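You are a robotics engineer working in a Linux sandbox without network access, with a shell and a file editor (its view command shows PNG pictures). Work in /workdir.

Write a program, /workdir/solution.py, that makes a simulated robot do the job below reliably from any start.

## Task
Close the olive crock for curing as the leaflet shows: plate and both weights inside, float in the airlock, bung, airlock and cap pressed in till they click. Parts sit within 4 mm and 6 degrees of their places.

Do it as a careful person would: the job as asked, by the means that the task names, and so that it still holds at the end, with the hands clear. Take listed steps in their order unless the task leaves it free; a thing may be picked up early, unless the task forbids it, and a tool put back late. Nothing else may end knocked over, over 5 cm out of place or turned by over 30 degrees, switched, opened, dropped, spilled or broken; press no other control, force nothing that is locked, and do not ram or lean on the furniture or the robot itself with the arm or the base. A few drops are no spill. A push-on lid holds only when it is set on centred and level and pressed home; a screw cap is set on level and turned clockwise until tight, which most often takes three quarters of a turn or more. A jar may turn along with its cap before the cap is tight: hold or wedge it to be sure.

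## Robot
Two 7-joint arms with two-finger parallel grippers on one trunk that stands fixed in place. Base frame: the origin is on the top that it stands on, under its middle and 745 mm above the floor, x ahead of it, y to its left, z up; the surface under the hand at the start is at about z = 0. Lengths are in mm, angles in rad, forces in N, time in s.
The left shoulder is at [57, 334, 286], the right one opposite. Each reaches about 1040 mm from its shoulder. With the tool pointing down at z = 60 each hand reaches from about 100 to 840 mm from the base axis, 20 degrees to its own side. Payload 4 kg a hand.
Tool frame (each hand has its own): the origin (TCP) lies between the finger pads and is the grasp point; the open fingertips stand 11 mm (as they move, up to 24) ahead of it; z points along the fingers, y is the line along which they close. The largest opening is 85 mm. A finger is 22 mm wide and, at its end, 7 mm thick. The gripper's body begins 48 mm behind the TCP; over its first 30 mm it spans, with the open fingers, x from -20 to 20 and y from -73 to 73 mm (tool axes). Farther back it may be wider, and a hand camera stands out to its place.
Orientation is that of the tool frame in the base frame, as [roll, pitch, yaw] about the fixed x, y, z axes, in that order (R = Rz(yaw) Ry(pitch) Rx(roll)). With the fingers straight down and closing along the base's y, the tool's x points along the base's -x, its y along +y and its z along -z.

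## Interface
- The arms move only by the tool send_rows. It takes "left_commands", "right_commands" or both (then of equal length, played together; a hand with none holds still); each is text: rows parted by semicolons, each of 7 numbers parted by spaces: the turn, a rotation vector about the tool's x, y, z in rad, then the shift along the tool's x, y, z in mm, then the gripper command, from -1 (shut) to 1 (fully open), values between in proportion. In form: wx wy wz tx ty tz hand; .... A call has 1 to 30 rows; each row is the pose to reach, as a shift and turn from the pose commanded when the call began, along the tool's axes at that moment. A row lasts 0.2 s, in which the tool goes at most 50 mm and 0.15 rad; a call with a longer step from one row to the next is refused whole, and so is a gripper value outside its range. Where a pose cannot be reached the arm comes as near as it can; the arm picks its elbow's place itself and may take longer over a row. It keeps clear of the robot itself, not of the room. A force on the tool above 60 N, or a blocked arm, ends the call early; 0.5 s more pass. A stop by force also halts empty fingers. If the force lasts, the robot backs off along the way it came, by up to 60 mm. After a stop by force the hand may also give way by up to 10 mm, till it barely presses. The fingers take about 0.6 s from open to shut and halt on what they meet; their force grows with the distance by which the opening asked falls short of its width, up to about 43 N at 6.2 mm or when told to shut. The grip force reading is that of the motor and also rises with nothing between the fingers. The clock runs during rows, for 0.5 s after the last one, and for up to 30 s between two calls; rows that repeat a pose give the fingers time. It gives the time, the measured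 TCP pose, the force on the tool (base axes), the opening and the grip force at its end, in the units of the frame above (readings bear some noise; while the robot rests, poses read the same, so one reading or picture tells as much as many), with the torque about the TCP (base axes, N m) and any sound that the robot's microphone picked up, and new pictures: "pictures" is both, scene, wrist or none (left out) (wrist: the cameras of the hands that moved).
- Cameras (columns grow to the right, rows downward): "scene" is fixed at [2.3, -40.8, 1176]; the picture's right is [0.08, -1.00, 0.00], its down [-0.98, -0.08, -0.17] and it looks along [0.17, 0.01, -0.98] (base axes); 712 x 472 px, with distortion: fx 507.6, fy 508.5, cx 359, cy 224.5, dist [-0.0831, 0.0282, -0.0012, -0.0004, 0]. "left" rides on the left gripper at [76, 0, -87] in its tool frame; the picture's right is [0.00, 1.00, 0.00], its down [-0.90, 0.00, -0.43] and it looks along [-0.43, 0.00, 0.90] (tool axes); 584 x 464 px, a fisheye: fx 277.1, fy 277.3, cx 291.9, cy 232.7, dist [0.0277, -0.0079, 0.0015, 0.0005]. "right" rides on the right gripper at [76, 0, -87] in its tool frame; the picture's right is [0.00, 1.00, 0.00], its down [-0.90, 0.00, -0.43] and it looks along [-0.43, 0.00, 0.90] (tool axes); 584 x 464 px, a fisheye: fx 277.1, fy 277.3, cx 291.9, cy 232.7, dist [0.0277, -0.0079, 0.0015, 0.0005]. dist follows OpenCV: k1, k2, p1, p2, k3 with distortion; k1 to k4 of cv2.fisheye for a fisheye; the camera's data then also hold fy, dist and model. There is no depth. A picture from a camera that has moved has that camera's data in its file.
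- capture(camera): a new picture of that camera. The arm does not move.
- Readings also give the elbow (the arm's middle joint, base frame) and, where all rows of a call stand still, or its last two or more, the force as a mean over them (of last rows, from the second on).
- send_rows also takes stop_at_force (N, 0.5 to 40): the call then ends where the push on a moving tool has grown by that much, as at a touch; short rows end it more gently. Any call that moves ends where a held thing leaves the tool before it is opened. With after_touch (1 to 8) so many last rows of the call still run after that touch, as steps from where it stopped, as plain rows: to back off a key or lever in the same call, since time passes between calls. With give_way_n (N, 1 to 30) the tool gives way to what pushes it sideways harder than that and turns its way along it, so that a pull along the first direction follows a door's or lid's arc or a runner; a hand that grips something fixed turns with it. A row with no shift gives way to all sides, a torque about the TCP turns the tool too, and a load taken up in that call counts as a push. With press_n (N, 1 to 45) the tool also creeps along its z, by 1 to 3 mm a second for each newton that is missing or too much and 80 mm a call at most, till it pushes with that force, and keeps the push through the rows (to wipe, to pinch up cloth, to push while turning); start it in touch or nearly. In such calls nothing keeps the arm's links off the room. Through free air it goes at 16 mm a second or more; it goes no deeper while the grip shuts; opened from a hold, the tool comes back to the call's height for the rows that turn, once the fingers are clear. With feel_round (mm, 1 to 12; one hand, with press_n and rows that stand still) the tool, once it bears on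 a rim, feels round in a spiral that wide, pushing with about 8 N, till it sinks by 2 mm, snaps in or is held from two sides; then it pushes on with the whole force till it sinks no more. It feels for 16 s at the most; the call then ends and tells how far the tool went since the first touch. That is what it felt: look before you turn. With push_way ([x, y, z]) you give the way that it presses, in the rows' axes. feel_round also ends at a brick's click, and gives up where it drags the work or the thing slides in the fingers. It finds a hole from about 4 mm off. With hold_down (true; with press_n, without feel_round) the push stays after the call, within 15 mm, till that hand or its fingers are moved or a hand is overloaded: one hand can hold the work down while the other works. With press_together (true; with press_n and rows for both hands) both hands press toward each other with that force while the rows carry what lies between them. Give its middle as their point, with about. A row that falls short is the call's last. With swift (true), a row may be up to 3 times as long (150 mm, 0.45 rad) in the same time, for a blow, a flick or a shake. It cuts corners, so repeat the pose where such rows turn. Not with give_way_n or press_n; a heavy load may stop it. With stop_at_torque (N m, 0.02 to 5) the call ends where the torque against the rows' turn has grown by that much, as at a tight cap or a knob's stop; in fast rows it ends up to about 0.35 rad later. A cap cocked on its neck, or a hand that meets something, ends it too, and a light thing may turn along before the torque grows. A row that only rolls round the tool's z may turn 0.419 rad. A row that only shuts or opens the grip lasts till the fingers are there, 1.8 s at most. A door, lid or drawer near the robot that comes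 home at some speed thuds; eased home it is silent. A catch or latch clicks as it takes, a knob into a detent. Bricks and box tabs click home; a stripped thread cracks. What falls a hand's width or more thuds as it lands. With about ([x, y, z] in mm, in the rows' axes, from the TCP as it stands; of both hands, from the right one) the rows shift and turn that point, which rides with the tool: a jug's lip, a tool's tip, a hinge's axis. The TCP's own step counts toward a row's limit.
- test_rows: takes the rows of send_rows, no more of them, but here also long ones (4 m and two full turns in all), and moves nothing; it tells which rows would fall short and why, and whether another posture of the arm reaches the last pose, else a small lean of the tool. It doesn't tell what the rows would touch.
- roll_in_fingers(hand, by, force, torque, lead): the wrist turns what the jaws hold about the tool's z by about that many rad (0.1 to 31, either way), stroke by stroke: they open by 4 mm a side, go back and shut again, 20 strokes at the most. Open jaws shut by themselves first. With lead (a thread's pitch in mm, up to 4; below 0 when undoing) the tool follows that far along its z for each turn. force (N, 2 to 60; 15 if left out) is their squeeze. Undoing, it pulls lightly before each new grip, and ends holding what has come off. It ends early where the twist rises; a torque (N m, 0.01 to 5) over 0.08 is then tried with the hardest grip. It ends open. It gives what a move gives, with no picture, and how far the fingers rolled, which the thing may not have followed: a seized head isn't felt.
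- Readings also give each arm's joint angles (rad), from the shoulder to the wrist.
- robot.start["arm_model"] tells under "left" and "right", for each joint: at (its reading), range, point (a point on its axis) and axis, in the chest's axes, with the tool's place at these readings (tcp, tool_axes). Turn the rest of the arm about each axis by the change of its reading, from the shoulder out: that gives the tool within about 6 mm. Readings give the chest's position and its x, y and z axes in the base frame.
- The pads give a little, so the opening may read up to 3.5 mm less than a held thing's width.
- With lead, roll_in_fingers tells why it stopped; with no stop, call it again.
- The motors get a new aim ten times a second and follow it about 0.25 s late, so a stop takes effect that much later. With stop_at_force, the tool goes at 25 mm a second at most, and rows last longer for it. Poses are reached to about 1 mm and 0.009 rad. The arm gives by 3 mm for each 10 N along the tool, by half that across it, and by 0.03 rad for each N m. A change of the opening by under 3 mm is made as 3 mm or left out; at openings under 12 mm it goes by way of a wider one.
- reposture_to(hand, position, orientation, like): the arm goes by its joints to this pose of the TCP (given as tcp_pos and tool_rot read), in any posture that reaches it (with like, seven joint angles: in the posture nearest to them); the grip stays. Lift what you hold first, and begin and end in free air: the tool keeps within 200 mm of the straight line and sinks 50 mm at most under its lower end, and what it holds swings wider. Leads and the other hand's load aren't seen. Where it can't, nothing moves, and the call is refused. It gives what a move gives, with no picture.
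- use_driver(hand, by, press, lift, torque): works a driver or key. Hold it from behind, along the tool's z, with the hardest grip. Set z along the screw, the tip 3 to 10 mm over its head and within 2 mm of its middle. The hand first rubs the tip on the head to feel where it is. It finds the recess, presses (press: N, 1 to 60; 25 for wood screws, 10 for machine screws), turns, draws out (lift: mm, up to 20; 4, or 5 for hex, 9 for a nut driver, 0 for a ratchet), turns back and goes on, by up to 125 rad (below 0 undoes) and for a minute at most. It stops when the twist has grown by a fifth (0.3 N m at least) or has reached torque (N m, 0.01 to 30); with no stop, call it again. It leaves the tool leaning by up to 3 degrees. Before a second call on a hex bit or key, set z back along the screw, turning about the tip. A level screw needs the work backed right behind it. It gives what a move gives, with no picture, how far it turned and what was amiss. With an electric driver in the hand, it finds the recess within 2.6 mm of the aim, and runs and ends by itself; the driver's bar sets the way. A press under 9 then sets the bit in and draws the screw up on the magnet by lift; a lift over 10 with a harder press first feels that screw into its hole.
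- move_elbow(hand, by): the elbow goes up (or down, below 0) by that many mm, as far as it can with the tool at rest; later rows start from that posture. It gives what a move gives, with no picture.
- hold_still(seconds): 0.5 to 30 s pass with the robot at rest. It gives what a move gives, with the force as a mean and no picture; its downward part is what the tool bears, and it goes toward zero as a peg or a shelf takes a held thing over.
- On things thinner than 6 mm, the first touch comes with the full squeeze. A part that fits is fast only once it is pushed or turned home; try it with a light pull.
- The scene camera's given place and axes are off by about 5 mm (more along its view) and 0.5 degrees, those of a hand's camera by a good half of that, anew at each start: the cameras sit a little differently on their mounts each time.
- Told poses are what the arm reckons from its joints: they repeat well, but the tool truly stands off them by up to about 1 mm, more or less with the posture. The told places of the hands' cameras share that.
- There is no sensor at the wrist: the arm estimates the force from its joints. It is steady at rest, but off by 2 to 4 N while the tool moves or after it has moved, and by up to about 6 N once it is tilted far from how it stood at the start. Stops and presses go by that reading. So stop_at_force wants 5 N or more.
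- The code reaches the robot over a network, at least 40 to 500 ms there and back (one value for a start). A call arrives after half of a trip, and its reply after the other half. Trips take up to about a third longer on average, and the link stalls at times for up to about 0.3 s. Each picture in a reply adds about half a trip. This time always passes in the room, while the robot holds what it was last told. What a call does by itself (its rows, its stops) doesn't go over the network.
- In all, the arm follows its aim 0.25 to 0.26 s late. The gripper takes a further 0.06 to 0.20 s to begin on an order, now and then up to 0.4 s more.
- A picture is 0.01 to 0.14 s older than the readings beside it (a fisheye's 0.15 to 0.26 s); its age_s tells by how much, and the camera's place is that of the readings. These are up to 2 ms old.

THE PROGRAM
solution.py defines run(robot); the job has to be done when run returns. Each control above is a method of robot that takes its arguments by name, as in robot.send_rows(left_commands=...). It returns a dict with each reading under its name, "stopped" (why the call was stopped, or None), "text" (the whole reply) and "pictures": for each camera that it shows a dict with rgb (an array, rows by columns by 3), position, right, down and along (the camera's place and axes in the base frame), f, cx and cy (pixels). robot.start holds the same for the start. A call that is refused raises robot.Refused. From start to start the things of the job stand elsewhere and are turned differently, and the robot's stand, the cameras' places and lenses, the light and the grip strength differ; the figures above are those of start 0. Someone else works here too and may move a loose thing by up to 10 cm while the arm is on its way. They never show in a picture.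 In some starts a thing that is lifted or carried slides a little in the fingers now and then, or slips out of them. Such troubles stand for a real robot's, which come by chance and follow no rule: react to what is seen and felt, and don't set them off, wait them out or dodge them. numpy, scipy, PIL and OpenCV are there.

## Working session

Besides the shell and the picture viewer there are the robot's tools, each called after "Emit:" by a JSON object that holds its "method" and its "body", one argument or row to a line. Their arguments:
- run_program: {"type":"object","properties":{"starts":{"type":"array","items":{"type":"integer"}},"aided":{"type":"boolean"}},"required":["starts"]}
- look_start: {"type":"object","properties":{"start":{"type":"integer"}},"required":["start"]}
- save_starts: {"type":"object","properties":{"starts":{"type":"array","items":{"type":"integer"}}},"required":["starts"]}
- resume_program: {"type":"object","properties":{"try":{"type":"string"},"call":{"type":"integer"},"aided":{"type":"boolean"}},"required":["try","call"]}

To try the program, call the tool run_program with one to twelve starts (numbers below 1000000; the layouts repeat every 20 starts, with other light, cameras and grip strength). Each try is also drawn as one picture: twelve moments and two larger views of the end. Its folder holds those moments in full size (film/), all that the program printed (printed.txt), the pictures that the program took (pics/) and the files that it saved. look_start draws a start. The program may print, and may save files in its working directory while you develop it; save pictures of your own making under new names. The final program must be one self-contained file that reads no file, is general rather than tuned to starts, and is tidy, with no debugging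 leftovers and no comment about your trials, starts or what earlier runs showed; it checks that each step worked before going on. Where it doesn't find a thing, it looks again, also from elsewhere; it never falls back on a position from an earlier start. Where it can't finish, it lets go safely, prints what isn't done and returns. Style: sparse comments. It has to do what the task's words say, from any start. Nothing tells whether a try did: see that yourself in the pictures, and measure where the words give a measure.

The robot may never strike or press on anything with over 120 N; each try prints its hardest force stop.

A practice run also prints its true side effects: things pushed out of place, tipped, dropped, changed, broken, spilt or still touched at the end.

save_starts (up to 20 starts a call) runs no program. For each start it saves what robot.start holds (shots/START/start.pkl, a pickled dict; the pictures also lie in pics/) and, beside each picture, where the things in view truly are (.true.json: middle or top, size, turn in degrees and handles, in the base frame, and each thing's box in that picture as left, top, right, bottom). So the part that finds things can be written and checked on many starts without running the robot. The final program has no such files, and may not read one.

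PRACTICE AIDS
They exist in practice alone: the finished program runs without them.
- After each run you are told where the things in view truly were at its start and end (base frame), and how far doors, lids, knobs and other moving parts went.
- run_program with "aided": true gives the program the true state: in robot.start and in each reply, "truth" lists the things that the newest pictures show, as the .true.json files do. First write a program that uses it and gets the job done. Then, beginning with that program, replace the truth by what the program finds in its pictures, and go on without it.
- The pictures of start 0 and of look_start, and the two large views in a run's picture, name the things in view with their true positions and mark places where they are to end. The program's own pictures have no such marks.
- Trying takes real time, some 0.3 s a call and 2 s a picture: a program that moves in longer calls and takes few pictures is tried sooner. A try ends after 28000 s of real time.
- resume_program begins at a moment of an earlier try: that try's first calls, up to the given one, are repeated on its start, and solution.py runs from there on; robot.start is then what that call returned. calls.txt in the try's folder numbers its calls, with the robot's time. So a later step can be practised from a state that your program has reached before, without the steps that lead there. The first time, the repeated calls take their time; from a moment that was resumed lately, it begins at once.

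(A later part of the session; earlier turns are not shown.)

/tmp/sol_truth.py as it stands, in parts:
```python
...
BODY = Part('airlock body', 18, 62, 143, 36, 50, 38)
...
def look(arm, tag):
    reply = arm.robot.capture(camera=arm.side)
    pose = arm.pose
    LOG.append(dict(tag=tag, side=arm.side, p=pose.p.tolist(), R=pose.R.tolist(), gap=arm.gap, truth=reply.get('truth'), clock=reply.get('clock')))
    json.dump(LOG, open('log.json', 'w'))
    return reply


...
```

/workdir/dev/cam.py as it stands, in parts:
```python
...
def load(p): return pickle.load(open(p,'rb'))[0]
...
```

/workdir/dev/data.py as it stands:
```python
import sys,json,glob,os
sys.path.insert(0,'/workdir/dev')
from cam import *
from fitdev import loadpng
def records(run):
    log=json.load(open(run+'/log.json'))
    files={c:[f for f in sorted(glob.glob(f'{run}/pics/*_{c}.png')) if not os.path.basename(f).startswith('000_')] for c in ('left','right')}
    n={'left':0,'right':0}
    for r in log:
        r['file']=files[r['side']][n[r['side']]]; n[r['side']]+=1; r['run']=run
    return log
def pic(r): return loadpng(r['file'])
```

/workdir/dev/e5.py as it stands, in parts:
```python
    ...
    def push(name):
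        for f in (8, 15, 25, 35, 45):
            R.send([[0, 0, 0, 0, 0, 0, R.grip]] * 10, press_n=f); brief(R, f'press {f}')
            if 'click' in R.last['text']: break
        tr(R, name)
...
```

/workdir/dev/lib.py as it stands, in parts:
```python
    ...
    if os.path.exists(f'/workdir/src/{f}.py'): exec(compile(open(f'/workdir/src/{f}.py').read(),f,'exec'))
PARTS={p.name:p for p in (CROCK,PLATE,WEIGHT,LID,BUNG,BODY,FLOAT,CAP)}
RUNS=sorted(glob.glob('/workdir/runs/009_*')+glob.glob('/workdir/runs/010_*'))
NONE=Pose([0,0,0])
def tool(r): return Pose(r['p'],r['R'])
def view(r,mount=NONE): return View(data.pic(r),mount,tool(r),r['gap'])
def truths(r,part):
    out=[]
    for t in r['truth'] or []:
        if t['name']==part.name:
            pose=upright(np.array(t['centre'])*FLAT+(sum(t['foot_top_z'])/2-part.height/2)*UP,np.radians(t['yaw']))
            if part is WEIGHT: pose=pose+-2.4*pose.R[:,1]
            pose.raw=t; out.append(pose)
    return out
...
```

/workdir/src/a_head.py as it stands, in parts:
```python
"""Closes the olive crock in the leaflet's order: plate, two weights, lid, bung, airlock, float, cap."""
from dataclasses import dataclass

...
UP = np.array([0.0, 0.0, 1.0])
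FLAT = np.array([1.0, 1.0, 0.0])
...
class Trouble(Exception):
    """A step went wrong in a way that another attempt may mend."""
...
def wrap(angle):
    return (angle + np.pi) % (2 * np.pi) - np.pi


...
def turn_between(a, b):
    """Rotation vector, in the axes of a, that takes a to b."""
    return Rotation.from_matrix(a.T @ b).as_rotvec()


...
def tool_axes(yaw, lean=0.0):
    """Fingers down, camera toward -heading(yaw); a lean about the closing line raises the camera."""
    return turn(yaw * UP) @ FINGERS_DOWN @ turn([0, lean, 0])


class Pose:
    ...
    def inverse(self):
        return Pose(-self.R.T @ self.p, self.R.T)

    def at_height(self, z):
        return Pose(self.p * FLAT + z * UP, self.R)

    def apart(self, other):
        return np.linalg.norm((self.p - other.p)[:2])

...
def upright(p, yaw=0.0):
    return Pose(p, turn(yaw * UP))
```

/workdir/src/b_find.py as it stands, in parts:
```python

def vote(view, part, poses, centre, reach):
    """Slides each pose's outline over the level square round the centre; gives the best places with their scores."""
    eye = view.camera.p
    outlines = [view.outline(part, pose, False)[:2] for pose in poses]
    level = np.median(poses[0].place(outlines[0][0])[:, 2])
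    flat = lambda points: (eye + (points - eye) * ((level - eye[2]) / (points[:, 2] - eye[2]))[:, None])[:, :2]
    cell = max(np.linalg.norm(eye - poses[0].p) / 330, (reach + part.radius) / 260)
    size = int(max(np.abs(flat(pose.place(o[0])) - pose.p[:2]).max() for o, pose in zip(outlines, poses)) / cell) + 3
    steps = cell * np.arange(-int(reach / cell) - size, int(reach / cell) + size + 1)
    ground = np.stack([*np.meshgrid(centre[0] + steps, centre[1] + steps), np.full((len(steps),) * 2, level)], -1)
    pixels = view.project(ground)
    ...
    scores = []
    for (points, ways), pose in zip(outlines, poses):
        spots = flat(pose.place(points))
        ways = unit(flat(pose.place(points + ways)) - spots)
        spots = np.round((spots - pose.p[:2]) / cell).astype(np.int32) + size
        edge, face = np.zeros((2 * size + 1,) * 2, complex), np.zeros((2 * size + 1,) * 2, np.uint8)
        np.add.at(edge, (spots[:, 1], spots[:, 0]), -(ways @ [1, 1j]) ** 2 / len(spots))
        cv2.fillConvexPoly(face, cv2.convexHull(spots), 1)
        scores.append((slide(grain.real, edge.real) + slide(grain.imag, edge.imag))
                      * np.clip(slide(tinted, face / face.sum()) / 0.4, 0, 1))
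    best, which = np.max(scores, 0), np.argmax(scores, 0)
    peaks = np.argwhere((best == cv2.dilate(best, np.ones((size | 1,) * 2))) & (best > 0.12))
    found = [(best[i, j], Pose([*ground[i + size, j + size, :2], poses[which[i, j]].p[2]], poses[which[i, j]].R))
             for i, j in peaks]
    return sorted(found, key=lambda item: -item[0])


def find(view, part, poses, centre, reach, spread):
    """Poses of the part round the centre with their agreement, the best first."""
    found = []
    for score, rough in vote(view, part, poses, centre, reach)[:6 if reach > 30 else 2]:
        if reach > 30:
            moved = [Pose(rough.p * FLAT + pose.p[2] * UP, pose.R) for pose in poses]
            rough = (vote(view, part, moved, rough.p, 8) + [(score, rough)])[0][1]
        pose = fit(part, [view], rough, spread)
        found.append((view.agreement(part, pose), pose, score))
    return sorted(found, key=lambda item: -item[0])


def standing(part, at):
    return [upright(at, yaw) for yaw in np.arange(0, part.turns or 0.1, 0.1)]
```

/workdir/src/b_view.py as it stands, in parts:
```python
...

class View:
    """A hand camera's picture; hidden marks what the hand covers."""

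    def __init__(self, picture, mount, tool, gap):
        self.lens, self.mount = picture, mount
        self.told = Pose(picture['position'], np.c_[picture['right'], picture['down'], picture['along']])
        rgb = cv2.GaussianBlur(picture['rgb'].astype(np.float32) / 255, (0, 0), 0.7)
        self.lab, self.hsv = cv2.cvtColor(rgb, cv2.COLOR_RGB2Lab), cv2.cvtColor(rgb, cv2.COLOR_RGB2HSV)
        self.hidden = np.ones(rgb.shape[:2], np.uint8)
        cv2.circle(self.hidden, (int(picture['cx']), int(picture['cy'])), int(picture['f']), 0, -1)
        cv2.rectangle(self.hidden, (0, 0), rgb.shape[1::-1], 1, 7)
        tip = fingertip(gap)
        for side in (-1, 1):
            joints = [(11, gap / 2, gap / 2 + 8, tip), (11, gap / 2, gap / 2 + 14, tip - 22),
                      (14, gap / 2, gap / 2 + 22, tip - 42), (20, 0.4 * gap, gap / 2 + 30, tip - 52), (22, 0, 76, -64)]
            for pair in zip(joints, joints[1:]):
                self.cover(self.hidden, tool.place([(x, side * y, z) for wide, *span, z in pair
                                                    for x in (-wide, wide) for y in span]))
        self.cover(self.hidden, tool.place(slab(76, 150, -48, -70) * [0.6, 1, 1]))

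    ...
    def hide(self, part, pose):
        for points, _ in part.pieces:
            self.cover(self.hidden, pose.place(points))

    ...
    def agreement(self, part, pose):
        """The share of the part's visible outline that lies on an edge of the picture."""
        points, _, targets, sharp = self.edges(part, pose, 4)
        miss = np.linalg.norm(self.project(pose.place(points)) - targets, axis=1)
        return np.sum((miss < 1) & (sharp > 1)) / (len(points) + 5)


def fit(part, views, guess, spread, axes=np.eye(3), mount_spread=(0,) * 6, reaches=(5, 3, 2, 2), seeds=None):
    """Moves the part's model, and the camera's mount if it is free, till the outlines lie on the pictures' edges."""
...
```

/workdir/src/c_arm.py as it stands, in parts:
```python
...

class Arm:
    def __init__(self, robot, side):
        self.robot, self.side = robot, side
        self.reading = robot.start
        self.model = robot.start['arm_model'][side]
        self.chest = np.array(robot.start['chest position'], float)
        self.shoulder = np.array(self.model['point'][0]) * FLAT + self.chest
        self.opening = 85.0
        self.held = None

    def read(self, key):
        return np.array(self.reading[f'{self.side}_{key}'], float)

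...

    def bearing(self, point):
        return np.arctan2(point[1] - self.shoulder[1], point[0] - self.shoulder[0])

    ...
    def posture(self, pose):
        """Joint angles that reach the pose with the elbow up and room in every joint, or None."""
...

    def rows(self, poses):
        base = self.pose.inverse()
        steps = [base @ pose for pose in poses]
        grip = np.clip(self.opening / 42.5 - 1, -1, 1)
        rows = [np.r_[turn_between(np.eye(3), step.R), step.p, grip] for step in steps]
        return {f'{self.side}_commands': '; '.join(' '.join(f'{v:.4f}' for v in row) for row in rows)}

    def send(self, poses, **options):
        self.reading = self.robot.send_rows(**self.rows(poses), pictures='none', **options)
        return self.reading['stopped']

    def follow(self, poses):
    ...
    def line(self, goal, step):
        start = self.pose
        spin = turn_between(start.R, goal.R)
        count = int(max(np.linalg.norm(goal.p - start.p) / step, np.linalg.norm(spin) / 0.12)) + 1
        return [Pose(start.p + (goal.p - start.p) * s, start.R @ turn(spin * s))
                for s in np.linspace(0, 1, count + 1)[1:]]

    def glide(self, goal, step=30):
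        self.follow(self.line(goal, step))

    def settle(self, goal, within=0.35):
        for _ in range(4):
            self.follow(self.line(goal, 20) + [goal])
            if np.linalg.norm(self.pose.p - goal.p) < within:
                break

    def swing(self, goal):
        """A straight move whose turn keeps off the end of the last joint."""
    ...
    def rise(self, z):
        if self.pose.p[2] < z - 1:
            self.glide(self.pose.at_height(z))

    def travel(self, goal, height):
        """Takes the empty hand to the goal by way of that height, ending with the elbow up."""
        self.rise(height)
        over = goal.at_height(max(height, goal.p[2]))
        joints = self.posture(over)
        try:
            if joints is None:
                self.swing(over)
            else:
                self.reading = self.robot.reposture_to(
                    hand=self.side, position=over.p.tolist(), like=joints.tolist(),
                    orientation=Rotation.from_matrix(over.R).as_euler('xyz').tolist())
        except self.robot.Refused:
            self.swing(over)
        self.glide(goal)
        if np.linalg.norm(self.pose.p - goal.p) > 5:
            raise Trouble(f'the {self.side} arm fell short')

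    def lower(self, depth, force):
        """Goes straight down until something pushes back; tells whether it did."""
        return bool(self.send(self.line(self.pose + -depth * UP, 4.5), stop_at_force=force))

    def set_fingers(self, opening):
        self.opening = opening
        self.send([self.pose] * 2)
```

```bash
cd /workdir; cat > src/b_parts.py <<'E'


def disc(radius, z):
    angles = np.radians(np.arange(0, 360, 5))
    return np.c_[radius * np.cos(angles), radius * np.sin(angles), np.full(len(angles), z)]


def drum(radius, low, high):
    return np.vstack([disc(radius, low), disc(radius, high)])


def slab(length, width, *heights):
    return np.array([(x * length / 2, y * width / 2, z) for x in (-1, 1) for y in (-1, 1) for z in heights])


def half_moon(radius, chord, handle, *heights):
    angles = np.linspace(np.arcsin(chord / radius), np.pi - np.arcsin(chord / radius), 37)
    return np.array([(radius * np.cos(a), radius * np.sin(a) - handle, z) for a in angles for z in heights])


@dataclass(frozen=True, eq=False)
class Part:
    """A part's frame has its origin at the foot, under the handle's middle; z is up, x runs along a handle."""
    name: str
    radius: float
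    height: float
    pieces: tuple       # convex point sets, each with its shade against what surrounds it
    colour: tuple       # ranges of hue, saturation and value
    stands: float = 0   # usual height of the foot when loose
    seat: float = 0     # height of the foot when fitted
    width: float = 0    # between the fingers
    hold: float = 0     # height at which the fingers take it
    floor: float = 0    # height that the fingertips keep above
    period: float = 0   # turn after which it looks the same; 0 if round
    tips: float = 0     # opening at which the fingertips press it till it clicks
    squeeze: float = 0  # opening asked for while it is held

    def tinted(self, hsv):
        low, high = np.array(self.colour, np.float32).T
        hsv = np.where(hsv > [330, 2, 2], hsv - 360, hsv)
        return np.all((low <= hsv) & (hsv <= high), -1)


BRIGHT, DARK, ANY = 1, -1, 0
HUES = (-30, 330)
CROCK = Part('crock', 75, 115, ((disc(75, 112.5), ANY), (disc(69.5, 115), DARK)), (HUES, (0, 1), (0, 1)))
OPEN_CROCK = replace(CROCK, colour=((40, 110), (0.25, 1), (0.03, 0.7)))
PLATE = Part('plate', 63.5, 38, ((slab(57.2, 5.7, 37.6), BRIGHT), (drum(63.4, 0, 4.6), BRIGHT)),
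             (HUES, (0, 0.32), (0.2, 1)), stands=5, seat=62, width=6, hold=28, floor=16, period=np.pi)
WEIGHT = Part('weight', 62, 34, ((slab(38.5, 11.3, 33.3), BRIGHT), (half_moon(61.5, 4.7, 31, 0, 15.8), ANY)),
              ((20, 75), (0.08, 0.55), (0.18, 1)), stands=5, seat=66, width=12, hold=27, floor=18, period=2 * np.pi)
LID = Part('lid', 75, 33, ((disc(10.15, 32.4), DARK), (drum(21.9, 26, 32), ANY), (drum(74.9, 7, 13), ANY)),
           ((0, 32), (0.12, 1), (0.15, 1)), stands=5, seat=108, width=44, hold=28, floor=20)
BUNG = Part('bung', 15, 27, ((disc(4.6, 26.8), DARK), (drum(14.9, 11, 26.8), DARK), (drum(9.5, 0, 11), DARK)),
            (HUES, (0, 0.5), (0, 0.33)), stands=2, seat=130, width=30, hold=20, floor=13, tips=6, squeeze=26)
AIRLOCK = Part('airlock', 18, 62, ((disc(15.45, 62), DARK), (disc(18.15, 62), BRIGHT), (drum(18.15, 14.5, 62), BRIGHT)),
               (HUES, (0, 0.42), (0.28, 1)), stands=7, seat=143, width=36, hold=50, floor=38, tips=24)
FLOAT = Part('float', 11, 40, ((drum(10.5, 0, 38.7), ANY),),
             ((34, 65), (0.48, 1), (0.35, 1)), stands=5, seat=160, width=22, hold=33, floor=26)
CAP = Part('cap', 22, 15, ((drum(21.4, 0, 13.8), ANY),),
           ((-20, 12), (0.5, 1), (0.2, 1)), stands=5, seat=197, width=44, hold=9, floor=3.5, tips=14)


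def fingertip(gap):
    """How far the fingertips stand ahead of the TCP at this opening."""
    return 24 - 13 * (gap / 85) ** 2.6
E
sed -i 's/^from dataclasses import dataclass/from dataclasses import dataclass, replace/; /least_squares/d' src/a_head.py
python3 - <<'E'
s=open('/workdir/src/b_view.py').read()
s=s.replace('''        self.lens, self.mount = picture, mount
''','''        self.lens, self.mount, self.tool = picture, mount, tool
''')
s=s.replace("self.told = Pose(picture['position'], np.c_[picture['right'], picture['down'], picture['along']])","self.told = camera_of(picture)")
s=s.replace('''class View:''','''def camera_of(picture):
    return Pose(picture['position'], np.c_[picture['right'], picture['down'], picture['along']])


class View:''')
open('/workdir/src/b_view.py','w').write(s)
s=open('/workdir/src/b_find.py').read()
s=s[:s.index('def find(')]+'''def find(view, part, poses, centre, reach, spread):
    """The part's poses near the centre that the picture bears out, with their qualities, the best first."""
    found = []
    for score, rough in vote(view, part, poses, centre, reach)[:4 if reach > 30 else 2]:
        if reach > 30 and score > 0.25:
            there = [Pose(rough.p * FLAT + pose.p[2] * UP, pose.R) for pose in poses]
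            score, rough = (vote(view, part, there, rough.p, 8) + [(score, rough)])[0]
        pose = fit(part, [view], rough, spread)
        found.append(((view.agreement(part, pose) + score) / 2, pose))
    return sorted((item for item in found if item[0] > CREDIBLE), key=lambda item: -item[0])


def standing(part, at):
    return [upright(at, yaw) for yaw in np.arange(0, part.period or 0.1, 0.13)]


def relocate(view, part, pose, reach, rise=2.5):
    """The part's pose near where it is expected, or None."""
    poses = [pose @ upright([0, 0, 0], yaw) for yaw in ((-0.12, 0, 0.12) if part.period else (0,))]
    found = find(view, part, poses, pose.p, reach, (3, 3, rise, 0, 0, 0.1 * bool(part.period)))
    return found[0][1] if found else None
'''
s=s.replace('''

def vote(''','''

CREDIBLE = 0.5


def vote(''',1)
open('/workdir/src/b_find.py','w').write(s)
s=open('/workdir/src/c_arm.py').read()
s=s[s.index('\n\nclass Arm'):]
s=s.replace('''        self.opening = 85.0
        self.held = None
''','''        self.lens = self.pose.inverse() @ camera_of(robot.start['pictures'][side])
        self.mount = Pose([0, 0, 0])
        self.opening = 85.0
        self.load = self.held = None
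        self.clicked = False
''')
s=s.replace('''    def bearing(self''','''    def look(self):
        picture = self.robot.capture(camera=self.side)['pictures'][self.side]
        return View(picture, self.mount, camera_of(picture) @ self.lens.inverse(), self.gap)

    def bearing(self''')
s=s.replace('''        return self.reading['stopped']
''','''        self.clicked |= 'snap' in self.reading['text']
        return self.reading['stopped']
''')
s=s.replace('''        self.glide(goal)
        if np.linalg''','''        self.settle(goal, 3)
        if np.linalg''')
s=s.replace('''    def set_fingers(''','''    def push(self, force, **options):
        self.send([self.pose] * 8, press_n=force, push_way=(self.pose.R.T @ -UP).tolist(), **options)

    def set_fingers(''')
open('/workdir/src/c_arm.py','w').write(s)
E
cat > src/d_job.py <<'E'


@dataclass(eq=False)
class Thing:
    part: Part
    pose: Pose
    quality: float = 1

    def overlaps(self, other):
        return self.pose.apart(other.pose) < max(28 if t.part is WEIGHT else t.part.radius for t in (self, other))


def hand_spheres(gap):
    side = [(0, s * (gap / 2 + 8), 0, 14) for s in (-1, 1)] + [(0, s * (gap / 4 + 34), -45, 20) for s in (-1, 1)]
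    back = [(0, 0, -85, 42), (0, 0, -140, 48), (0, 0, -210, 50), (0, 0, -290, 52), (76, 0, -95, 28), (55, 0, -170, 45)]
    return np.array(side + back, float)


def grasp_of(part, yaw, lean):
    R = tool_axes(yaw, lean)
    depth = (part.hold - part.floor - 11 * abs(np.sin(lean))) / np.cos(lean)
    return Pose(part.hold * UP + (depth - fingertip(part.width)) * R[:, 2], R)


class Job:
    def __init__(self, robot):
        self.arms = Arm(robot, 'left'), Arm(robot, 'right')
        self.loose, self.fitted = [], []

    @property
    def top(self):
        return max([CROCK.height] + [thing.part.seat + thing.part.height for thing in self.fitted])

    @property
    def clear(self):
        return self.top + 100

    def park(self, arm):
        side = np.sign(arm.shoulder[1])
        aside = max([310] + [280 + side * thing.pose.p[1] for thing in self.fitted[:1]])
        arm.travel(Pose([270, side * aside, 370], tool_axes(np.pi)), self.clear)

    def note(self, thing):
        rivals = [other for other in self.loose if other.overlaps(thing)]
        if all(other.quality < thing.quality for other in rivals) and not any(map(thing.overlaps, self.fitted)):
            self.loose = [other for other in self.loose if other not in rivals] + [thing]

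    def known(self, part):
        return max((thing for thing in self.loose if thing.part is part), key=lambda t: t.quality, default=None)

    def scan(self, view, parts, centre, reach):
        for part in parts:
            poses = standing(part, view.camera.p * FLAT + part.stands * UP)
            for quality, pose in find(view, part, poses, centre, reach, (4, 4, 3, 0, 0, 0.1 * bool(part.period))):
                if 40 < pose.p[0] < 520:
                    self.note(Thing(part, pose, quality))

    def survey(self, arm, parts, x, aside, yaw):
        y = aside * np.sign(arm.shoulder[1])
        arm.travel(Pose([x, y, 360], tool_axes(yaw)), self.clear)
        self.scan(arm.look(), parts, [300, y], 380)

    def seek(self, arm, part):
        for station in STATIONS[1:] + STATIONS[:1]:
            if not self.known(part):
                self.survey(arm, [part], *station)
        if not self.known(part):
            raise Trouble(f'the {part.name} is not to be seen')
        return self.known(part)

    def confirm(self, view, thing, reach):
        """Updates the thing's pose; if it has gone, looks for it nearby."""
        pose = relocate(view, thing.part, thing.pose, reach)
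        if pose is None:
            self.loose.remove(thing)
            self.scan(view, [thing.part], thing.pose.p, 130)
            raise Trouble(f'the {thing.part.name} is not where it was')
        thing.pose = pose

    def calibrate(self, arm, part):
        """Finds how the camera sits on its mount from four views of a large part."""
        thing, views, seeds = self.seek(arm, part), [], []
        for twist, height, back in ((1.57, 250, 65), (1.57, 130, 0), (4.71, 130, 0), (4.71, 250, 65)):
            R = tool_axes(arm.bearing(thing.pose.p) + twist)
            goal = Pose(thing.pose.p * FLAT + height * UP - back * R[:, 0], R)
            if views:
                arm.swing(goal)
                arm.settle(goal, 3)
            else:
                arm.travel(goal, self.clear)
            views.append(arm.look())
            guesses = [relocate(views[-1], part, thing.pose + rise * UP, 25, 4) for rise in (-7, 0, 7)]
            if not any(guesses):
                self.confirm(views[-1], thing, 25)
            seeds.append(max(filter(None, guesses), key=lambda pose: views[-1].agreement(part, pose)))
        guess = Pose(np.mean([seed.p for seed in seeds], 0) * FLAT + part.stands * UP, seeds[1].R)
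        pose = fit(part, views, guess, (5, 5, 0, 0, 0, 0.1 * bool(part.period)),
                   mount_spread=(3, 3, 4, 0.006, 0.006, 0.006), reaches=(3, 4, 3, 2, 2), seeds=seeds)
        if min(view.agreement(part, pose) for view in views) < 0.6:
            thing.pose = seeds[-1].at_height(part.stands)
            raise Trouble(f'the views of the {part.name} disagree')
        arm.mount, thing.pose = views[0].mount, pose

    def clearance(self, tool, gap, target):
        spheres = hand_spheres(gap)
        centres = tool.place(spheres[:, :3])
        posts = [(*arm.shoulder[:2], 62, 350) for arm in self.arms] + [(20, 0, 58, 120)]
        posts += [(*thing.pose.p[:2], thing.part.radius, thing.pose.p[2] + thing.part.height)
                  for thing in self.loose + self.fitted if thing is not target]
        x, y, radius, top = np.array(posts).T
        aside = np.hypot(centres[:, :1] - x, centres[:, 1:2] - y) - radius
        room = np.hypot(np.maximum(aside, 0), np.maximum(centres[:, 2:] - top, 0)) - spheres[:, 3:]
        return min(room.min(), (centres[2:, 2] - spheres[2:, 3]).min() - 5)

    def plan(self, arm, thing, goals):
        """The tool's pose in the part's frame: as upright as reach and neighbours allow."""
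        part, options = thing.part, []
        for yaw in (0, np.pi) if part.period else np.radians(np.arange(0, 360, 15)):
            for lean in np.radians(np.arange(-44, 45, 4)):
                grasp = grasp_of(part, yaw, lean)
                tool = thing.pose @ grasp
                if np.linalg.norm(tool.p - 309 * tool.R[:, 2] - arm.shoulder) > 252:
                    room = self.clearance(tool, part.width + 24, thing)
                    cost = 10 * abs(lean) + 0.3 * max(0, 20 - room) + 0.3 * abs(abs(arm.twist(tool) - np.pi) - 1.4)
                    options.append((cost + 0.02 * max(0, tool.place([76, 0, -87])[0] - 440), grasp))
        for _, grasp in sorted(options, key=lambda option: option[0]):
            tool = thing.pose @ grasp
            if arm.reaches(tool, tool + 100 * UP) and any(arm.reaches(goal @ grasp) for goal in goals):
                return grasp
        raise Trouble(f'the {part.name} is out of reach')

    def fetch(self, arm, part, goals):
        thing = self.seek(arm, part)
        grasp = self.plan(arm, thing, goals)
        arm.opening = part.width + 24
        arm.travel(thing.pose @ grasp + 100 * UP, self.clear)
        above = arm.look()
        self.confirm(above, thing, 25)
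        arm.settle(thing.pose @ grasp + 90 * UP, 1)
        blocked = arm.lower(90, 10)
        near, expected = arm.look(), thing.pose
        self.confirm(near, thing, 12)
        if blocked or thing.pose.apart(expected) > 5:
            raise Trouble(f'the fingers did not get round the {part.name}')
        thing.pose = fit(part, [above, near], thing.pose, (2, 2, 2, 0, 0, 0.05 * bool(part.period)))
        arm.settle(thing.pose @ grasp, 0.6)
        arm.set_fingers(part.squeeze)
        if not -8 < arm.gap - part.width < 3:
            raise Trouble(f'the fingers missed the {part.name}')
        self.loose.remove(thing)
        arm.load, arm.held = thing, Pose((arm.pose.inverse() @ thing.pose).p * [1, 0, 1], grasp.R.T)
        arm.glide(arm.pose + 30 * UP, 10)

    def track(self, arm):
        """Looks how the load sits in the fingers now."""
        view, part = arm.look(), arm.load.part
        guesses = [view.tool @ (arm.held + [0, 0, slide]) for slide in np.arange(-10, 11)]
        rough = max(guesses, key=lambda pose: view.agreement(part, pose))
        pose = fit(part, [view], rough, (0.4, 0.5, 2, 0, 0, 0), view.tool.R)
        if view.agreement(part, pose) > 0.3:
            arm.held = view.tool.inverse() @ pose
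        view.hide(part, view.tool @ arm.held)
        return view

    def sight(self, part, goal, held):
        """Where the camera sees the seat past the load."""
        tool = goal.at_height(self.top + 30) @ held.inverse()
        camera = tool.place([76, 0, -87])
        angle = np.radians(-8 if part in (PLATE, LID) else 5)
        ray = tool.R @ [-np.sin(angle), 0, np.cos(angle)]
        return tool + (goal.p - camera - ray * (self.top - camera[2]) / ray[2]) * FLAT

    def seats(self, arm, part, base):
        """The poses in which the part counts as fitted."""
        centre = base.pose.at_height(part.seat)
        if part is WEIGHT:
            seats = [centre @ upright([0, 0, 0], yaw) @ Pose([0, 32.2, 0]) for yaw in (0, np.pi)]
            return [seat for seat in seats if not any(t.part is WEIGHT and t.pose.apart(seat) < 20 for t in self.fitted)]
        yaws = (np.pi / 2, -np.pi / 2) if part is PLATE else np.radians(np.arange(0, 360, 15))
        return [upright(centre.p, arm.bearing(centre.p) + yaw) for yaw in yaws]

    def aim(self, arm, base):
        """Carries the load to just over its seat; gives the seat."""
        part, grasp = arm.load.part, arm.held.inverse()
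        options = [seat for seat in self.seats(arm, part, base)
                   if arm.reaches(seat @ grasp, self.sight(part, seat, arm.held))]
        if not options:
            raise Trouble(f'the seat of the {part.name} is out of reach')
        goal = min(options, key=lambda seat: abs(arm.twist(seat @ grasp) - np.clip(arm.twist(arm.pose), 1.4, 4.9)))
        sight = self.sight(part, goal, arm.held)
        arm.rise(sight.p[2])
        arm.swing(sight)
        arm.settle(sight, 2)
        view = self.track(arm)
        for thing in self.fitted:
            if thing.part is WEIGHT and base.part is PLATE:
                view.hide(WEIGHT, thing.pose)
        before = base.pose
        base.pose = relocate(view, base.part, before, 20, 0)
        if base.pose is None:
            base.pose = before
            raise Trouble(f'the {base.part.name} is not where it was')
        goal = base.pose @ before.inverse() @ goal
        arm.glide((goal @ arm.held.inverse()).at_height(sight.p[2]), 20)
        for _ in range(2):
            arm.settle(goal.at_height(self.top + 9) @ arm.held.inverse(), 1)
            held = arm.held
            self.track(arm)
            if np.linalg.norm(arm.held.p - held.p) < 1.5:
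                break
        arm.settle(goal.at_height(self.top + 3) @ arm.held.inverse())
        return goal

    def proud(self, arm):
        self.track(arm)
        return (arm.pose @ arm.held).p[2] - arm.load.part.seat

    def insert(self, arm):
        part = arm.load.part
        if part is FLOAT:
            if arm.lower(arm.pose.p[2] - self.top - 1.5 - fingertip(part.width), 7):
                raise Trouble('the float caught on the airlock')
            return
        arm.lower((arm.pose @ arm.held).p[2] - part.seat + 10, 7)
        if self.proud(arm) > 3.5:
            arm.push(12)
        if self.proud(arm) > 3.5:
            arm.push(10, feel_round=3)
        if self.proud(arm) > 3.5:
            raise Trouble(f'the {part.name} did not go in')

    def release(self, arm):
        part = arm.load.part
        arm.set_fingers(part.width + (12 if part is WEIGHT else 20))
        arm.load = arm.held = None
        arm.glide(arm.pose + 30 * UP, 12)

    def press(self, arm, part, goal):
        arm.opening = part.tips
        top = part.seat + part.height
        arm.settle(Pose(goal.p * FLAT + (top + 10 + fingertip(part.tips)) * UP, tool_axes(arm.pose.yaw)), 0.6)
        arm.lower(14, 6)
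        for force in (15, 25, 35, 45):
            if not arm.clicked:
                arm.push(force)
        for _ in range(4):
            if not arm.clicked and arm.read('contact_force')[2] < 53:
                arm.send(arm.line(arm.pose + -2.5 * UP, 1.3))
        for _ in range(2):
            arm.send(arm.line(arm.pose + 20 * UP, 10))
        if not arm.clicked:
            raise Trouble(f'the {part.name} did not click')

    def inspect(self, arm, part, goal, base):
        R, height = tool_axes(arm.pose.yaw), max(self.top, part.seat + part.height) + 75
        arm.rise(height)
        arm.settle(Pose(base.pose.p * FLAT + height * UP - 65 * R[:, 0], R), 2)
        pose = relocate(arm.look(), part, goal, 12, 0)
        if pose is None or pose.apart(goal) > 3 or part.period and abs(wrap(pose.yaw - goal.yaw)) > 0.08:
            raise Trouble(f'the {part.name} is not in its place')
        self.fitted.append(Thing(part, pose))

    def place(self, arm, part, base):
        if arm.load is None:
            self.fetch(arm, part, self.seats(arm, part, base))
        goal = self.aim(arm, base)
        arm.clicked = False
        self.insert(arm)
        self.release(arm)
        if part.tips:
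            self.press(arm, part, goal)
        self.inspect(arm, part, goal, base)

    def persist(self, arm, step, *arguments):
        for attempts_left in reversed(range(6)):
            try:
                return step(arm, *arguments)
            except Trouble as trouble:
                print(trouble)
                if not attempts_left:
                    raise
                self.recover(arm)

    def recover(self, arm):
        if arm.load and arm.gap < arm.load.part.width - 8 or arm.gap < 2:
            arm.load = arm.held = None
        if arm.load is None and arm.opening < arm.gap + 3:
            arm.set_fingers(arm.gap + 15)
        arm.rise(self.clear)

    def run(self):
        for arm in reversed(self.arms):
            self.survey(arm, (OPEN_CROCK, LID, PLATE, WEIGHT, CAP, FLOAT, AIRLOCK, BUNG), *STATIONS[0])
        crock = self.persist(self.arms[0], self.seek, OPEN_CROCK)
        self.loose.remove(crock)
        self.fitted.append(Thing(CROCK, crock.pose.at_height(0)))
        for steps in STEPS:
            first = self.known(steps[0][0])
            arm, other = self.arms if first is None or first.pose.p[1] > 0 else self.arms[::-1]
            self.park(other)
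            self.persist(arm, self.calibrate, steps[0][0])
            for part, base in steps:
                self.persist(arm, self.place, part, next(thing for thing in self.fitted if thing.part is base))
        self.park(arm)


STATIONS = ((300, 290, np.pi), (230, 220, 2.0), (230, 220, -2.0), (300, 80, np.pi), (380, 300, np.pi))
STEPS = (((PLATE, CROCK), (WEIGHT, PLATE), (WEIGHT, PLATE)),
         ((LID, CROCK), (BUNG, LID), (AIRLOCK, BUNG), (FLOAT, AIRLOCK), (CAP, AIRLOCK)))


def run(robot):
    job = Job(robot)
    try:
        job.run()
    except Trouble:
        print('not done')
E
python3 - <<'E'
s=open('/workdir/src/c_arm.py').read()
s=s.replace('''    def rows(self''','''    def reaches(self, *poses):
        return all(self.posture(pose) is not None for pose in poses)

    def rows(self''')
open('/workdir/src/c_arm.py','w').write(s)
E
cat > src/z_dev.py <<'E'


import inspect as _inspect, json as _json, sys as _sys, traceback as _tb
_LOG, _T = [], {'truth': None}
_NAME = {'crock': 'olive crock', 'plate': 'pressing plate', 'weight': 'half-moon weight', 'lid': 'crock lid', 'bung': 'rubber bung', 'airlock': 'airlock body', 'float': 'airlock float', 'cap': 'airlock cap'}


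def _true(part, near):
    ts = [t for t in _T['truth'] or [] if t['name'] == _NAME[part.name]]
    if not ts:
        return ''
    mid = near.place([0, 2.4 * (part is WEIGHT), part.height / 2])
    t = min(ts, key=lambda t: np.linalg.norm(np.array(t['centre']) - mid))
    d = mid - [*t['centre'][:2], sum(t['foot_top_z']) / 2]
    return f"err={d.round(1).tolist()}" + (f" yaw={np.degrees(wrap((near.yaw - np.radians(t['yaw'])) * 2) / 2):.1f}" if part.period else '') + (f" TILT={t['tilt']}" if t['tilt'] > 1 else '')


def _look(self):
    reply = self.robot.capture(camera=self.side)
    picture = reply['pictures'][self.side]
    view = View(picture, self.mount, camera_of(picture) @ self.lens.inverse(), self.gap)
    stack = [f for f in _inspect.stack()[1:8] if not f.function.startswith('_')]
    part = next((f.frame.f_locals['part'].name for f in stack if 'part' in f.frame.f_locals), '')
    tag = '<'.join(f.function for f in stack[:2])
    _T['truth'] = reply.get('truth')
    _LOG.append(dict(tag=tag + ' ' + part, side=self.side, p=view.tool.p.tolist(), R=view.tool.R.tolist(), gap=self.gap, truth=reply.get('truth'), clock=self.reading['clock'],
                     mount=[self.mount.p.tolist(), self.mount.R.tolist()], held=self.held and [self.held.p.tolist(), self.held.R.tolist()]))
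    _json.dump(_LOG, open('log.json', 'w'))
    view.number = len(_LOG) - 1
    return view


def _wrap(owner, name, after):
    inner = getattr(owner, name) if owner else globals()[name]

    def _outer(*a, **k):
        result = inner(*a, **k)
        after(result, *a, **k)
        return result
    setattr(owner, name, _outer) if owner else globals().__setitem__(name, _outer)


def _sent(stopped, arm, poses, **o):
    odd = [l[:140] for l in arm.reading['text'].split('\n') if not l.startswith(('clock', 'left_', 'right_', 'chest')) and 'joints allow' not in l]
    o.pop('push_way', None)
    if odd or o:
        print(f"  {arm.reading['clock']:6.1f} {arm.side} {o or ''} p={arm.pose.p.round(1).tolist()} F={arm.read('contact_force').tolist()} gap={arm.gap}", odd or '')


Arm.look = _look
_wrap(Arm, 'send', _sent)
_wrap(None, 'find', lambda r, view, part, poses, centre, reach, spread: (r or reach < 200) and print(f"   find #{view.number} {part.name} r{reach}:", '; '.join(f"{q:.2f} {p.p.round(1).tolist()} {_true(part, p)}" for q, p in r)))
_wrap(Job, 'calibrate', lambda r, job, arm, part: print('  mount', arm.side, arm.mount.p.round(2), np.degrees(turn_between(np.eye(3), arm.mount.R)).round(2)))
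_wrap(Job, 'plan', lambda g, job, arm, thing, goals: print(f"{arm.reading['clock']:6.1f} PLAN {thing.part.name} at {thing.pose.p.round().tolist()} lean {np.degrees(np.arcsin(g.R[2, 0])):.0f} twist {arm.twist(thing.pose @ g):.2f} room {job.clearance(thing.pose @ g, thing.part.width + 24, thing):.0f}"))
_wrap(Job, 'fetch', lambda r, job, arm, part, goals: print(f"   held {arm.held.p.round(1).tolist()} gap {arm.gap} from {arm.load.pose.p.round(1).tolist()} {_true(part, arm.load.pose)}"))
_wrap(Job, 'track', lambda v, job, arm: print(f"   track #{v.number} {arm.held.p.round(1).tolist()} foot-seat {(arm.pose @ arm.held).p[2] - arm.load.part.seat:.1f} gap {arm.gap} {_true(arm.load.part, v.tool @ arm.held)}"))
_wrap(Job, 'inspect', lambda r, job, arm, part, goal, base: print(f"{arm.reading['clock']:6.1f} DONE {part.name} off {(job.fitted[-1].pose.p - goal.p).round(1).tolist()}"))
_run = run


def run(robot):
    _sys.stdout = open('out.txt', 'w', buffering=1)
    try:
        _run(robot)
    except Exception:
        _tb.print_exc(file=_sys.stdout)
    _sys.stdout = _sys.__stdout__
    print(''.join(l for l in open('out.txt') if not l.startswith(' ') and not l[:4].strip().replace('.', '').isdigit())[-500:])
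E
cat > build.sh <<'E'
#!/bin/sh
cd /workdir/src; cat a_head.py b_parts.py b_view.py b_find.py c_arm.py d_job.py > ../final.py
if [ "$1" = final ]; then cp ../final.py ../solution.py; else cat ../final.py z_dev.py $2 > ../solution.py; fi
python3 -m py_compile ../solution.py
E
chmod +x build.sh; ./build.sh
```

```text
(no output)
```

Emit:
{"method": "run_program", "body": {
  "starts": [6],
  "aided": true
}}

```text
start 6: the program ran to its end; ended at 104 s after 56 calls; force stops 0; side effects: crock grid is still touched; picture: runs/013_start6/film.png
truly, at the start (base frame, mm): olive crock middle [406.0, -73.0, 58.0], turned -100.0 degrees; pressing plate middle [316.0, 400.0, 24.0], turned -57.0 degrees; half-moon weight middle [283.0, 254.0, 22.0], turned -87.0 degrees; half-moon weight middle [391.0, 260.0, 22.0], turned 93.0 degrees; crock lid middle [345.0, -303.0, 22.0], turned -90.0 degrees; airlock float middle [343.0, -453.0, 25.0], turned -90.0 degrees; rubber bung middle [122.0, -193.0, 14.0], turned -119.0 degrees; airlock body middle [440.0, -458.0, 38.0], turned -90.0 degrees; airlock cap middle [455.0, -370.0, 13.0], turned -90.0 degrees; olive crock leaflet middle [605.0, -23.0, 133.0], turned -90.0 degrees; airlock tray middle [355.0, -358.0, 11.0], turned -90.0 degrees
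truly, at the end (base frame, mm): olive crock middle [406.0, -73.0, 58.0], turned -100.0 degrees; pressing plate middle [480.0, -6.0, 164.0], turned -139.0 degrees; half-moon weight middle [283.0, 254.0, 22.0], turned -87.0 degrees; half-moon weight middle [391.0, 260.0, 22.0], turned 93.0 degrees; crock lid middle [345.0, -303.0, 22.0], turned -90.0 degrees; airlock float middle [343.0, -453.0, 25.0], turned -90.0 degrees; rubber bung middle [122.0, -193.0, 14.0], turned -119.0 degrees; airlock body middle [440.0, -458.0, 38.0], turned -90.0 degrees; airlock cap middle [455.0, -370.0, 13.0], turned -90.0 degrees; olive crock leaflet middle [605.0, -23.0, 133.0], turned -90.0 degrees; airlock tray middle [355.0, -358.0, 11.0], turned -90.0 degrees; weights tray middle [340.0, 329.0, 6.0], turned -87.0 degrees
truly, parts that move: balcony door left sash slides from 0 (shut) to 600 (open) mm: 0 at the start, 0 to 0 on the way, 0 at the end
the crock is not where it was
the crock is not where it was
the crock is not where it was
the crock is not where it was
the crock is not where it was
the crock is not where it was
not done
```

```bash
cd /workdir; cut -c1-200 runs/013_start6/out.txt
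```

```text
   find #0 crock r380: 0.61 [406.0, -71.2, -3.2] err=[-0.0, 1.8, -3.2]
   find #0 lid r380: 0.84 [345.4, -305.5, 2.4] err=[0.4, -2.5, -2.6]
   find #0 cap r380: 0.92 [456.6, -372.9, 2.8] err=[1.6, -2.9, -2.2]
   find #0 float r380: 0.89 [343.4, -457.3, 3.0] err=[0.4, -4.3, -2.0]; 0.64 [343.6, -455.8, 4.9] err=[0.6, -2.8, -0.1]
   find #0 airlock r380: 0.71 [441.5, -461.1, 7.4] err=[1.5, -3.1, 0.4]; 0.61 [348.6, -303.3, 8.4] err=[-91.4, 154.7, 1.4]
   find #0 bung r380: 0.86 [123.7, -195.5, 0.8] err=[1.7, -2.5, 0.8]
   find #1 plate r380: 0.92 [321.8, 397.9, 6.3] err=[5.8, -2.1, 1.3] yaw=0.3; 0.51 [431.8, 259.1, 6.7] err=[115.8, -140.9, 1.7] yaw=-36.5
   find #1 weight r380: 0.89 [398.9, 258.0, 5.6] err=[5.5, -2.2, 0.6] yaw=0.5; 0.85 [285.8, 250.7, 3.5] err=[5.2, -3.1, -1.5] yaw=0.4
   find #2 plate r25: 0.91 [317.0, 394.8, 7.4] err=[1.0, -5.2, 2.4] yaw=0.2
   find #2 plate r25: 0.94 [317.0, 394.8, 7.6] err=[1.0, -5.2, 2.6] yaw=0.2
   find #2 plate r25: 0.92 [317.0, 394.8, 7.8] err=[1.0, -5.2, 2.8] yaw=0.2
   find #3 plate r25: 0.70 [317.0, 394.8, 7.1] err=[1.0, -5.2, 2.1] yaw=0.6
   find #3 plate r25: 0.90 [317.0, 394.8, 7.1] err=[1.0, -5.2, 2.1] yaw=0.6
   find #3 plate r25: 0.71 [317.0, 394.8, 7.2] err=[1.0, -5.2, 2.2] yaw=0.6
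   find #4 plate r25: 0.68 [316.3, 404.7, 6.8] err=[0.3, 4.7, 1.8] yaw=0.4
   find #4 plate r25: 0.87 [316.3, 404.7, 6.9] err=[0.3, 4.7, 1.9] yaw=0.3
   find #4 plate r25: 0.70 [316.3, 404.8, 6.9] err=[0.3, 4.8, 1.9] yaw=0.5
   find #5 plate r25: 0.88 [316.5, 404.5, 7.2] err=[0.5, 4.5, 2.2] yaw=0.6
   find #5 plate r25: 0.92 [316.5, 404.5, 7.4] err=[0.5, 4.5, 2.4] yaw=0.7
   find #5 plate r25: 0.90 [316.5, 404.5, 7.7] err=[0.5, 4.5, 2.7] yaw=0.8
  mount left [-0.23  3.56  3.98] [ 0.01 -0.18  0.1 ]
  55.3 PLAN plate at [317.0, 400.0, 5.0] lean 0 twist 1.88 room 61
   find #6 plate r25: 0.90 [316.9, 399.7, 5.0] err=[0.9, -0.3, -0.0] yaw=0.3
    75.7 left {'stop_at_force': 10} p=[316.0, 399.5, 44.6] F=[-0.2, 0.6, 1.2] gap=29.7 
   find #7 plate r12: 0.74 [316.8, 399.7, 5.0] err=[0.8, -0.3, -0.0] yaw=0.1
   held [-0.3, 0.0, 39.9] gap 5.9 from [316.8, 399.7, 5.0] err=[0.8, -0.3, -0.0] yaw=0.1
   track #8 [-0.7, 0.2, 40.1] foot-seat 83.1 gap 5.9 err=[0.3, -0.6, -0.4] yaw=-0.0
   find #8 crock r20: 
the crock is not where it was
   track #9 [-0.7, 0.2, 40.1] foot-seat 82.1 gap 5.9 err=[0.7, -0.1, 0.2] yaw=-0.5
   find #9 crock r20: 
the crock is not where it was
   track #10 [-0.7, 0.2, 40.1] foot-seat 82.6 gap 5.9 err=[0.6, -0.4, 0.3] yaw=-0.0
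   find #10 crock r20: 
the crock is not where it was
   track #11 [-0.7, 0.2, 40.1] foot-seat 82.6 gap 5.9 err=[0.3, -0.2, 0.3] yaw=-0.5
   find #11 crock r20: 
the crock is not where it was
   track #12 [-0.7, 0.2, 40.0] foot-seat 82.9 gap 5.9 err=[0.8, -0.5, -0.2] yaw=-0.0
   find #12 crock r20: 
the crock is not where it was
   track #13 [-0.7, 0.2, 40.1] foot-seat 82.9 gap 5.9 err=[0.9, -0.5, -0.1] yaw=-0.5
   find #13 crock r20: 
the crock is not where it was
not done
```

```bash
cd /workdir; python3 - <<'E'
s=open('/workdir/src/b_find.py').read()
s=s.replace('''        scores.append((slide(grain.real, edge.real) + slide(grain.imag, edge.imag))
                      * np.clip(slide(tinted, face / face.sum()) / 0.4, 0, 1))
''','''        shown = np.maximum(slide(seen, face / face.sum()), 0.4)
        scores.append((slide(grain.real, edge.real) + slide(grain.imag, edge.imag)) / shown
                      * np.clip(slide(tinted, face / face.sum()) / shown / 0.4, 0, 1))
''')
open('/workdir/src/b_find.py','w').write(s)
s=open('/workdir/dev/lib.py').read()
s=s.replace("PARTS={p.name:p for p in (CROCK,PLATE,WEIGHT,LID,BUNG,BODY,FLOAT,CAP)}","NAME={'crock': 'olive crock', 'plate': 'pressing plate', 'weight': 'half-moon weight', 'lid': 'crock lid', 'bung': 'rubber bung', 'airlock': 'airlock body', 'float': 'airlock float', 'cap': 'airlock cap'}\nPARTS={p.name:p for p in (CROCK,PLATE,WEIGHT,LID,BUNG,AIRLOCK,FLOAT,CAP)}")
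s=s.replace("t['name']==part.name","t['name']==NAME[part.name]")
s=s.replace("def view(r,mount=NONE): return View(data.pic(r),mount,tool(r),r['gap'])","def view(r,mount=None): return View(data.pic(r),mount or (Pose(*r['mount']) if 'mount' in r else NONE),tool(r),r['gap'])")
open('/workdir/dev/lib.py','w').write(s)
E
cat > /tmp/t1.py <<'E'
import sys; sys.path.insert(0,'/workdir/dev')
from lib import *
log=data.records('runs/013_start6'); r=log[8]; v=view(r); v.hide(PLATE,v.tool@Pose(*r['held'])); g=truths(r,CROCK)[0]
c=vote(v,CROCK,[g],g.p,20); print([(s,q.p) for s,q in c]); q=fit(CROCK,[v],c[0][1],(3,3,0,0,0,0)); print(q.p,v.agreement(CROCK,q))
E
python3 /tmp/t1.py; ./build.sh
```

```text
[(np.float32(0.5113863), array([405.17905264, -73.82094736,   0.        ]))]
[405.75979562 -72.57015503   0.        ] 0.6181818181818182
```

Emit:
{"method": "run_program", "body": {
  "starts": [6],
  "aided": true
}}

```text
start 6: the program ran to its end; ended at 492 s after 312 calls; force stops 0; side effects: none; picture: runs/014_start6/film.png
truly, at the start (base frame, mm): olive crock middle [406.0, -73.0, 58.0], turned -100.0 degrees; pressing plate middle [316.0, 400.0, 24.0], turned -57.0 degrees; half-moon weight middle [283.0, 254.0, 22.0], turned -87.0 degrees; half-moon weight middle [391.0, 260.0, 22.0], turned 93.0 degrees; crock lid middle [345.0, -303.0, 22.0], turned -90.0 degrees; airlock float middle [343.0, -453.0, 25.0], turned -90.0 degrees; rubber bung middle [122.0, -193.0, 14.0], turned -119.0 degrees; airlock body middle [440.0, -458.0, 38.0], turned -90.0 degrees; airlock cap middle [455.0, -370.0, 13.0], turned -90.0 degrees; olive crock leaflet middle [605.0, -23.0, 133.0], turned -90.0 degrees; airlock tray middle [355.0, -358.0, 11.0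], turned -90.0 degrees
truly, at the end (base frame, mm): olive crock middle [406.0, -73.0, 58.0], turned -100.0 degrees; pressing plate middle [407.0, -74.0, 81.0], turned -139.0 degrees; half-moon weight middle [426.0, -103.0, 83.0], turned -145.0 degrees; half-moon weight middle [385.0, -49.0, 83.0], turned 41.0 degrees; crock lid middle [405.0, -72.0, 125.0], turned -53.0 degrees; airlock float middle [405.0, -72.0, 180.0], turned -15.0 degrees; rubber bung middle [405.0, -72.0, 144.0], turned -142.0 degrees; airlock body middle [405.0, -72.0, 174.0], turned -38.0 degrees; airlock cap middle [405.0, -72.0, 204.0], turned -54.0 degrees; balcony door left sash middle [289.0, 591.0, 362.0], slid to 0.0 (shut 0.0, open 600.0); weights tray middle [340.0, 329.0, 6.0], turned -87.0 degrees; airlock tray middle [355.0, -358.0, 11.0], turned -90.0 degrees
truly, parts that move: balcony door left sash slides from 0 (shut) to 600 (open) mm: 0 at the start, 0 to 0 on the way, 0 at the end; brown carton back bottom flap turns from 90 (shut) to 0 (open) degrees: 0 at the start, 0 to 0 on the way, 0 at the end; brown carton right bottom flap turns from 90 (shut) to 0 (open) degrees: -0 at the start, -0 to -0 on the way, -0 at the end; brown carton left bottom flap turns from 90 (shut) to 0 (open) degrees: 0 at the start, 0 to 0 on the way, 0 at the end; brown carton front bottom flap turns from 90 (shut) to 0 (open) degrees: 0 at the start, 0 to 0 on the way, 0 at the end
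the right arm was stopped: stopped in row 4 (right hand): the held thing left the tool; the commanded pose is now the measured one
```

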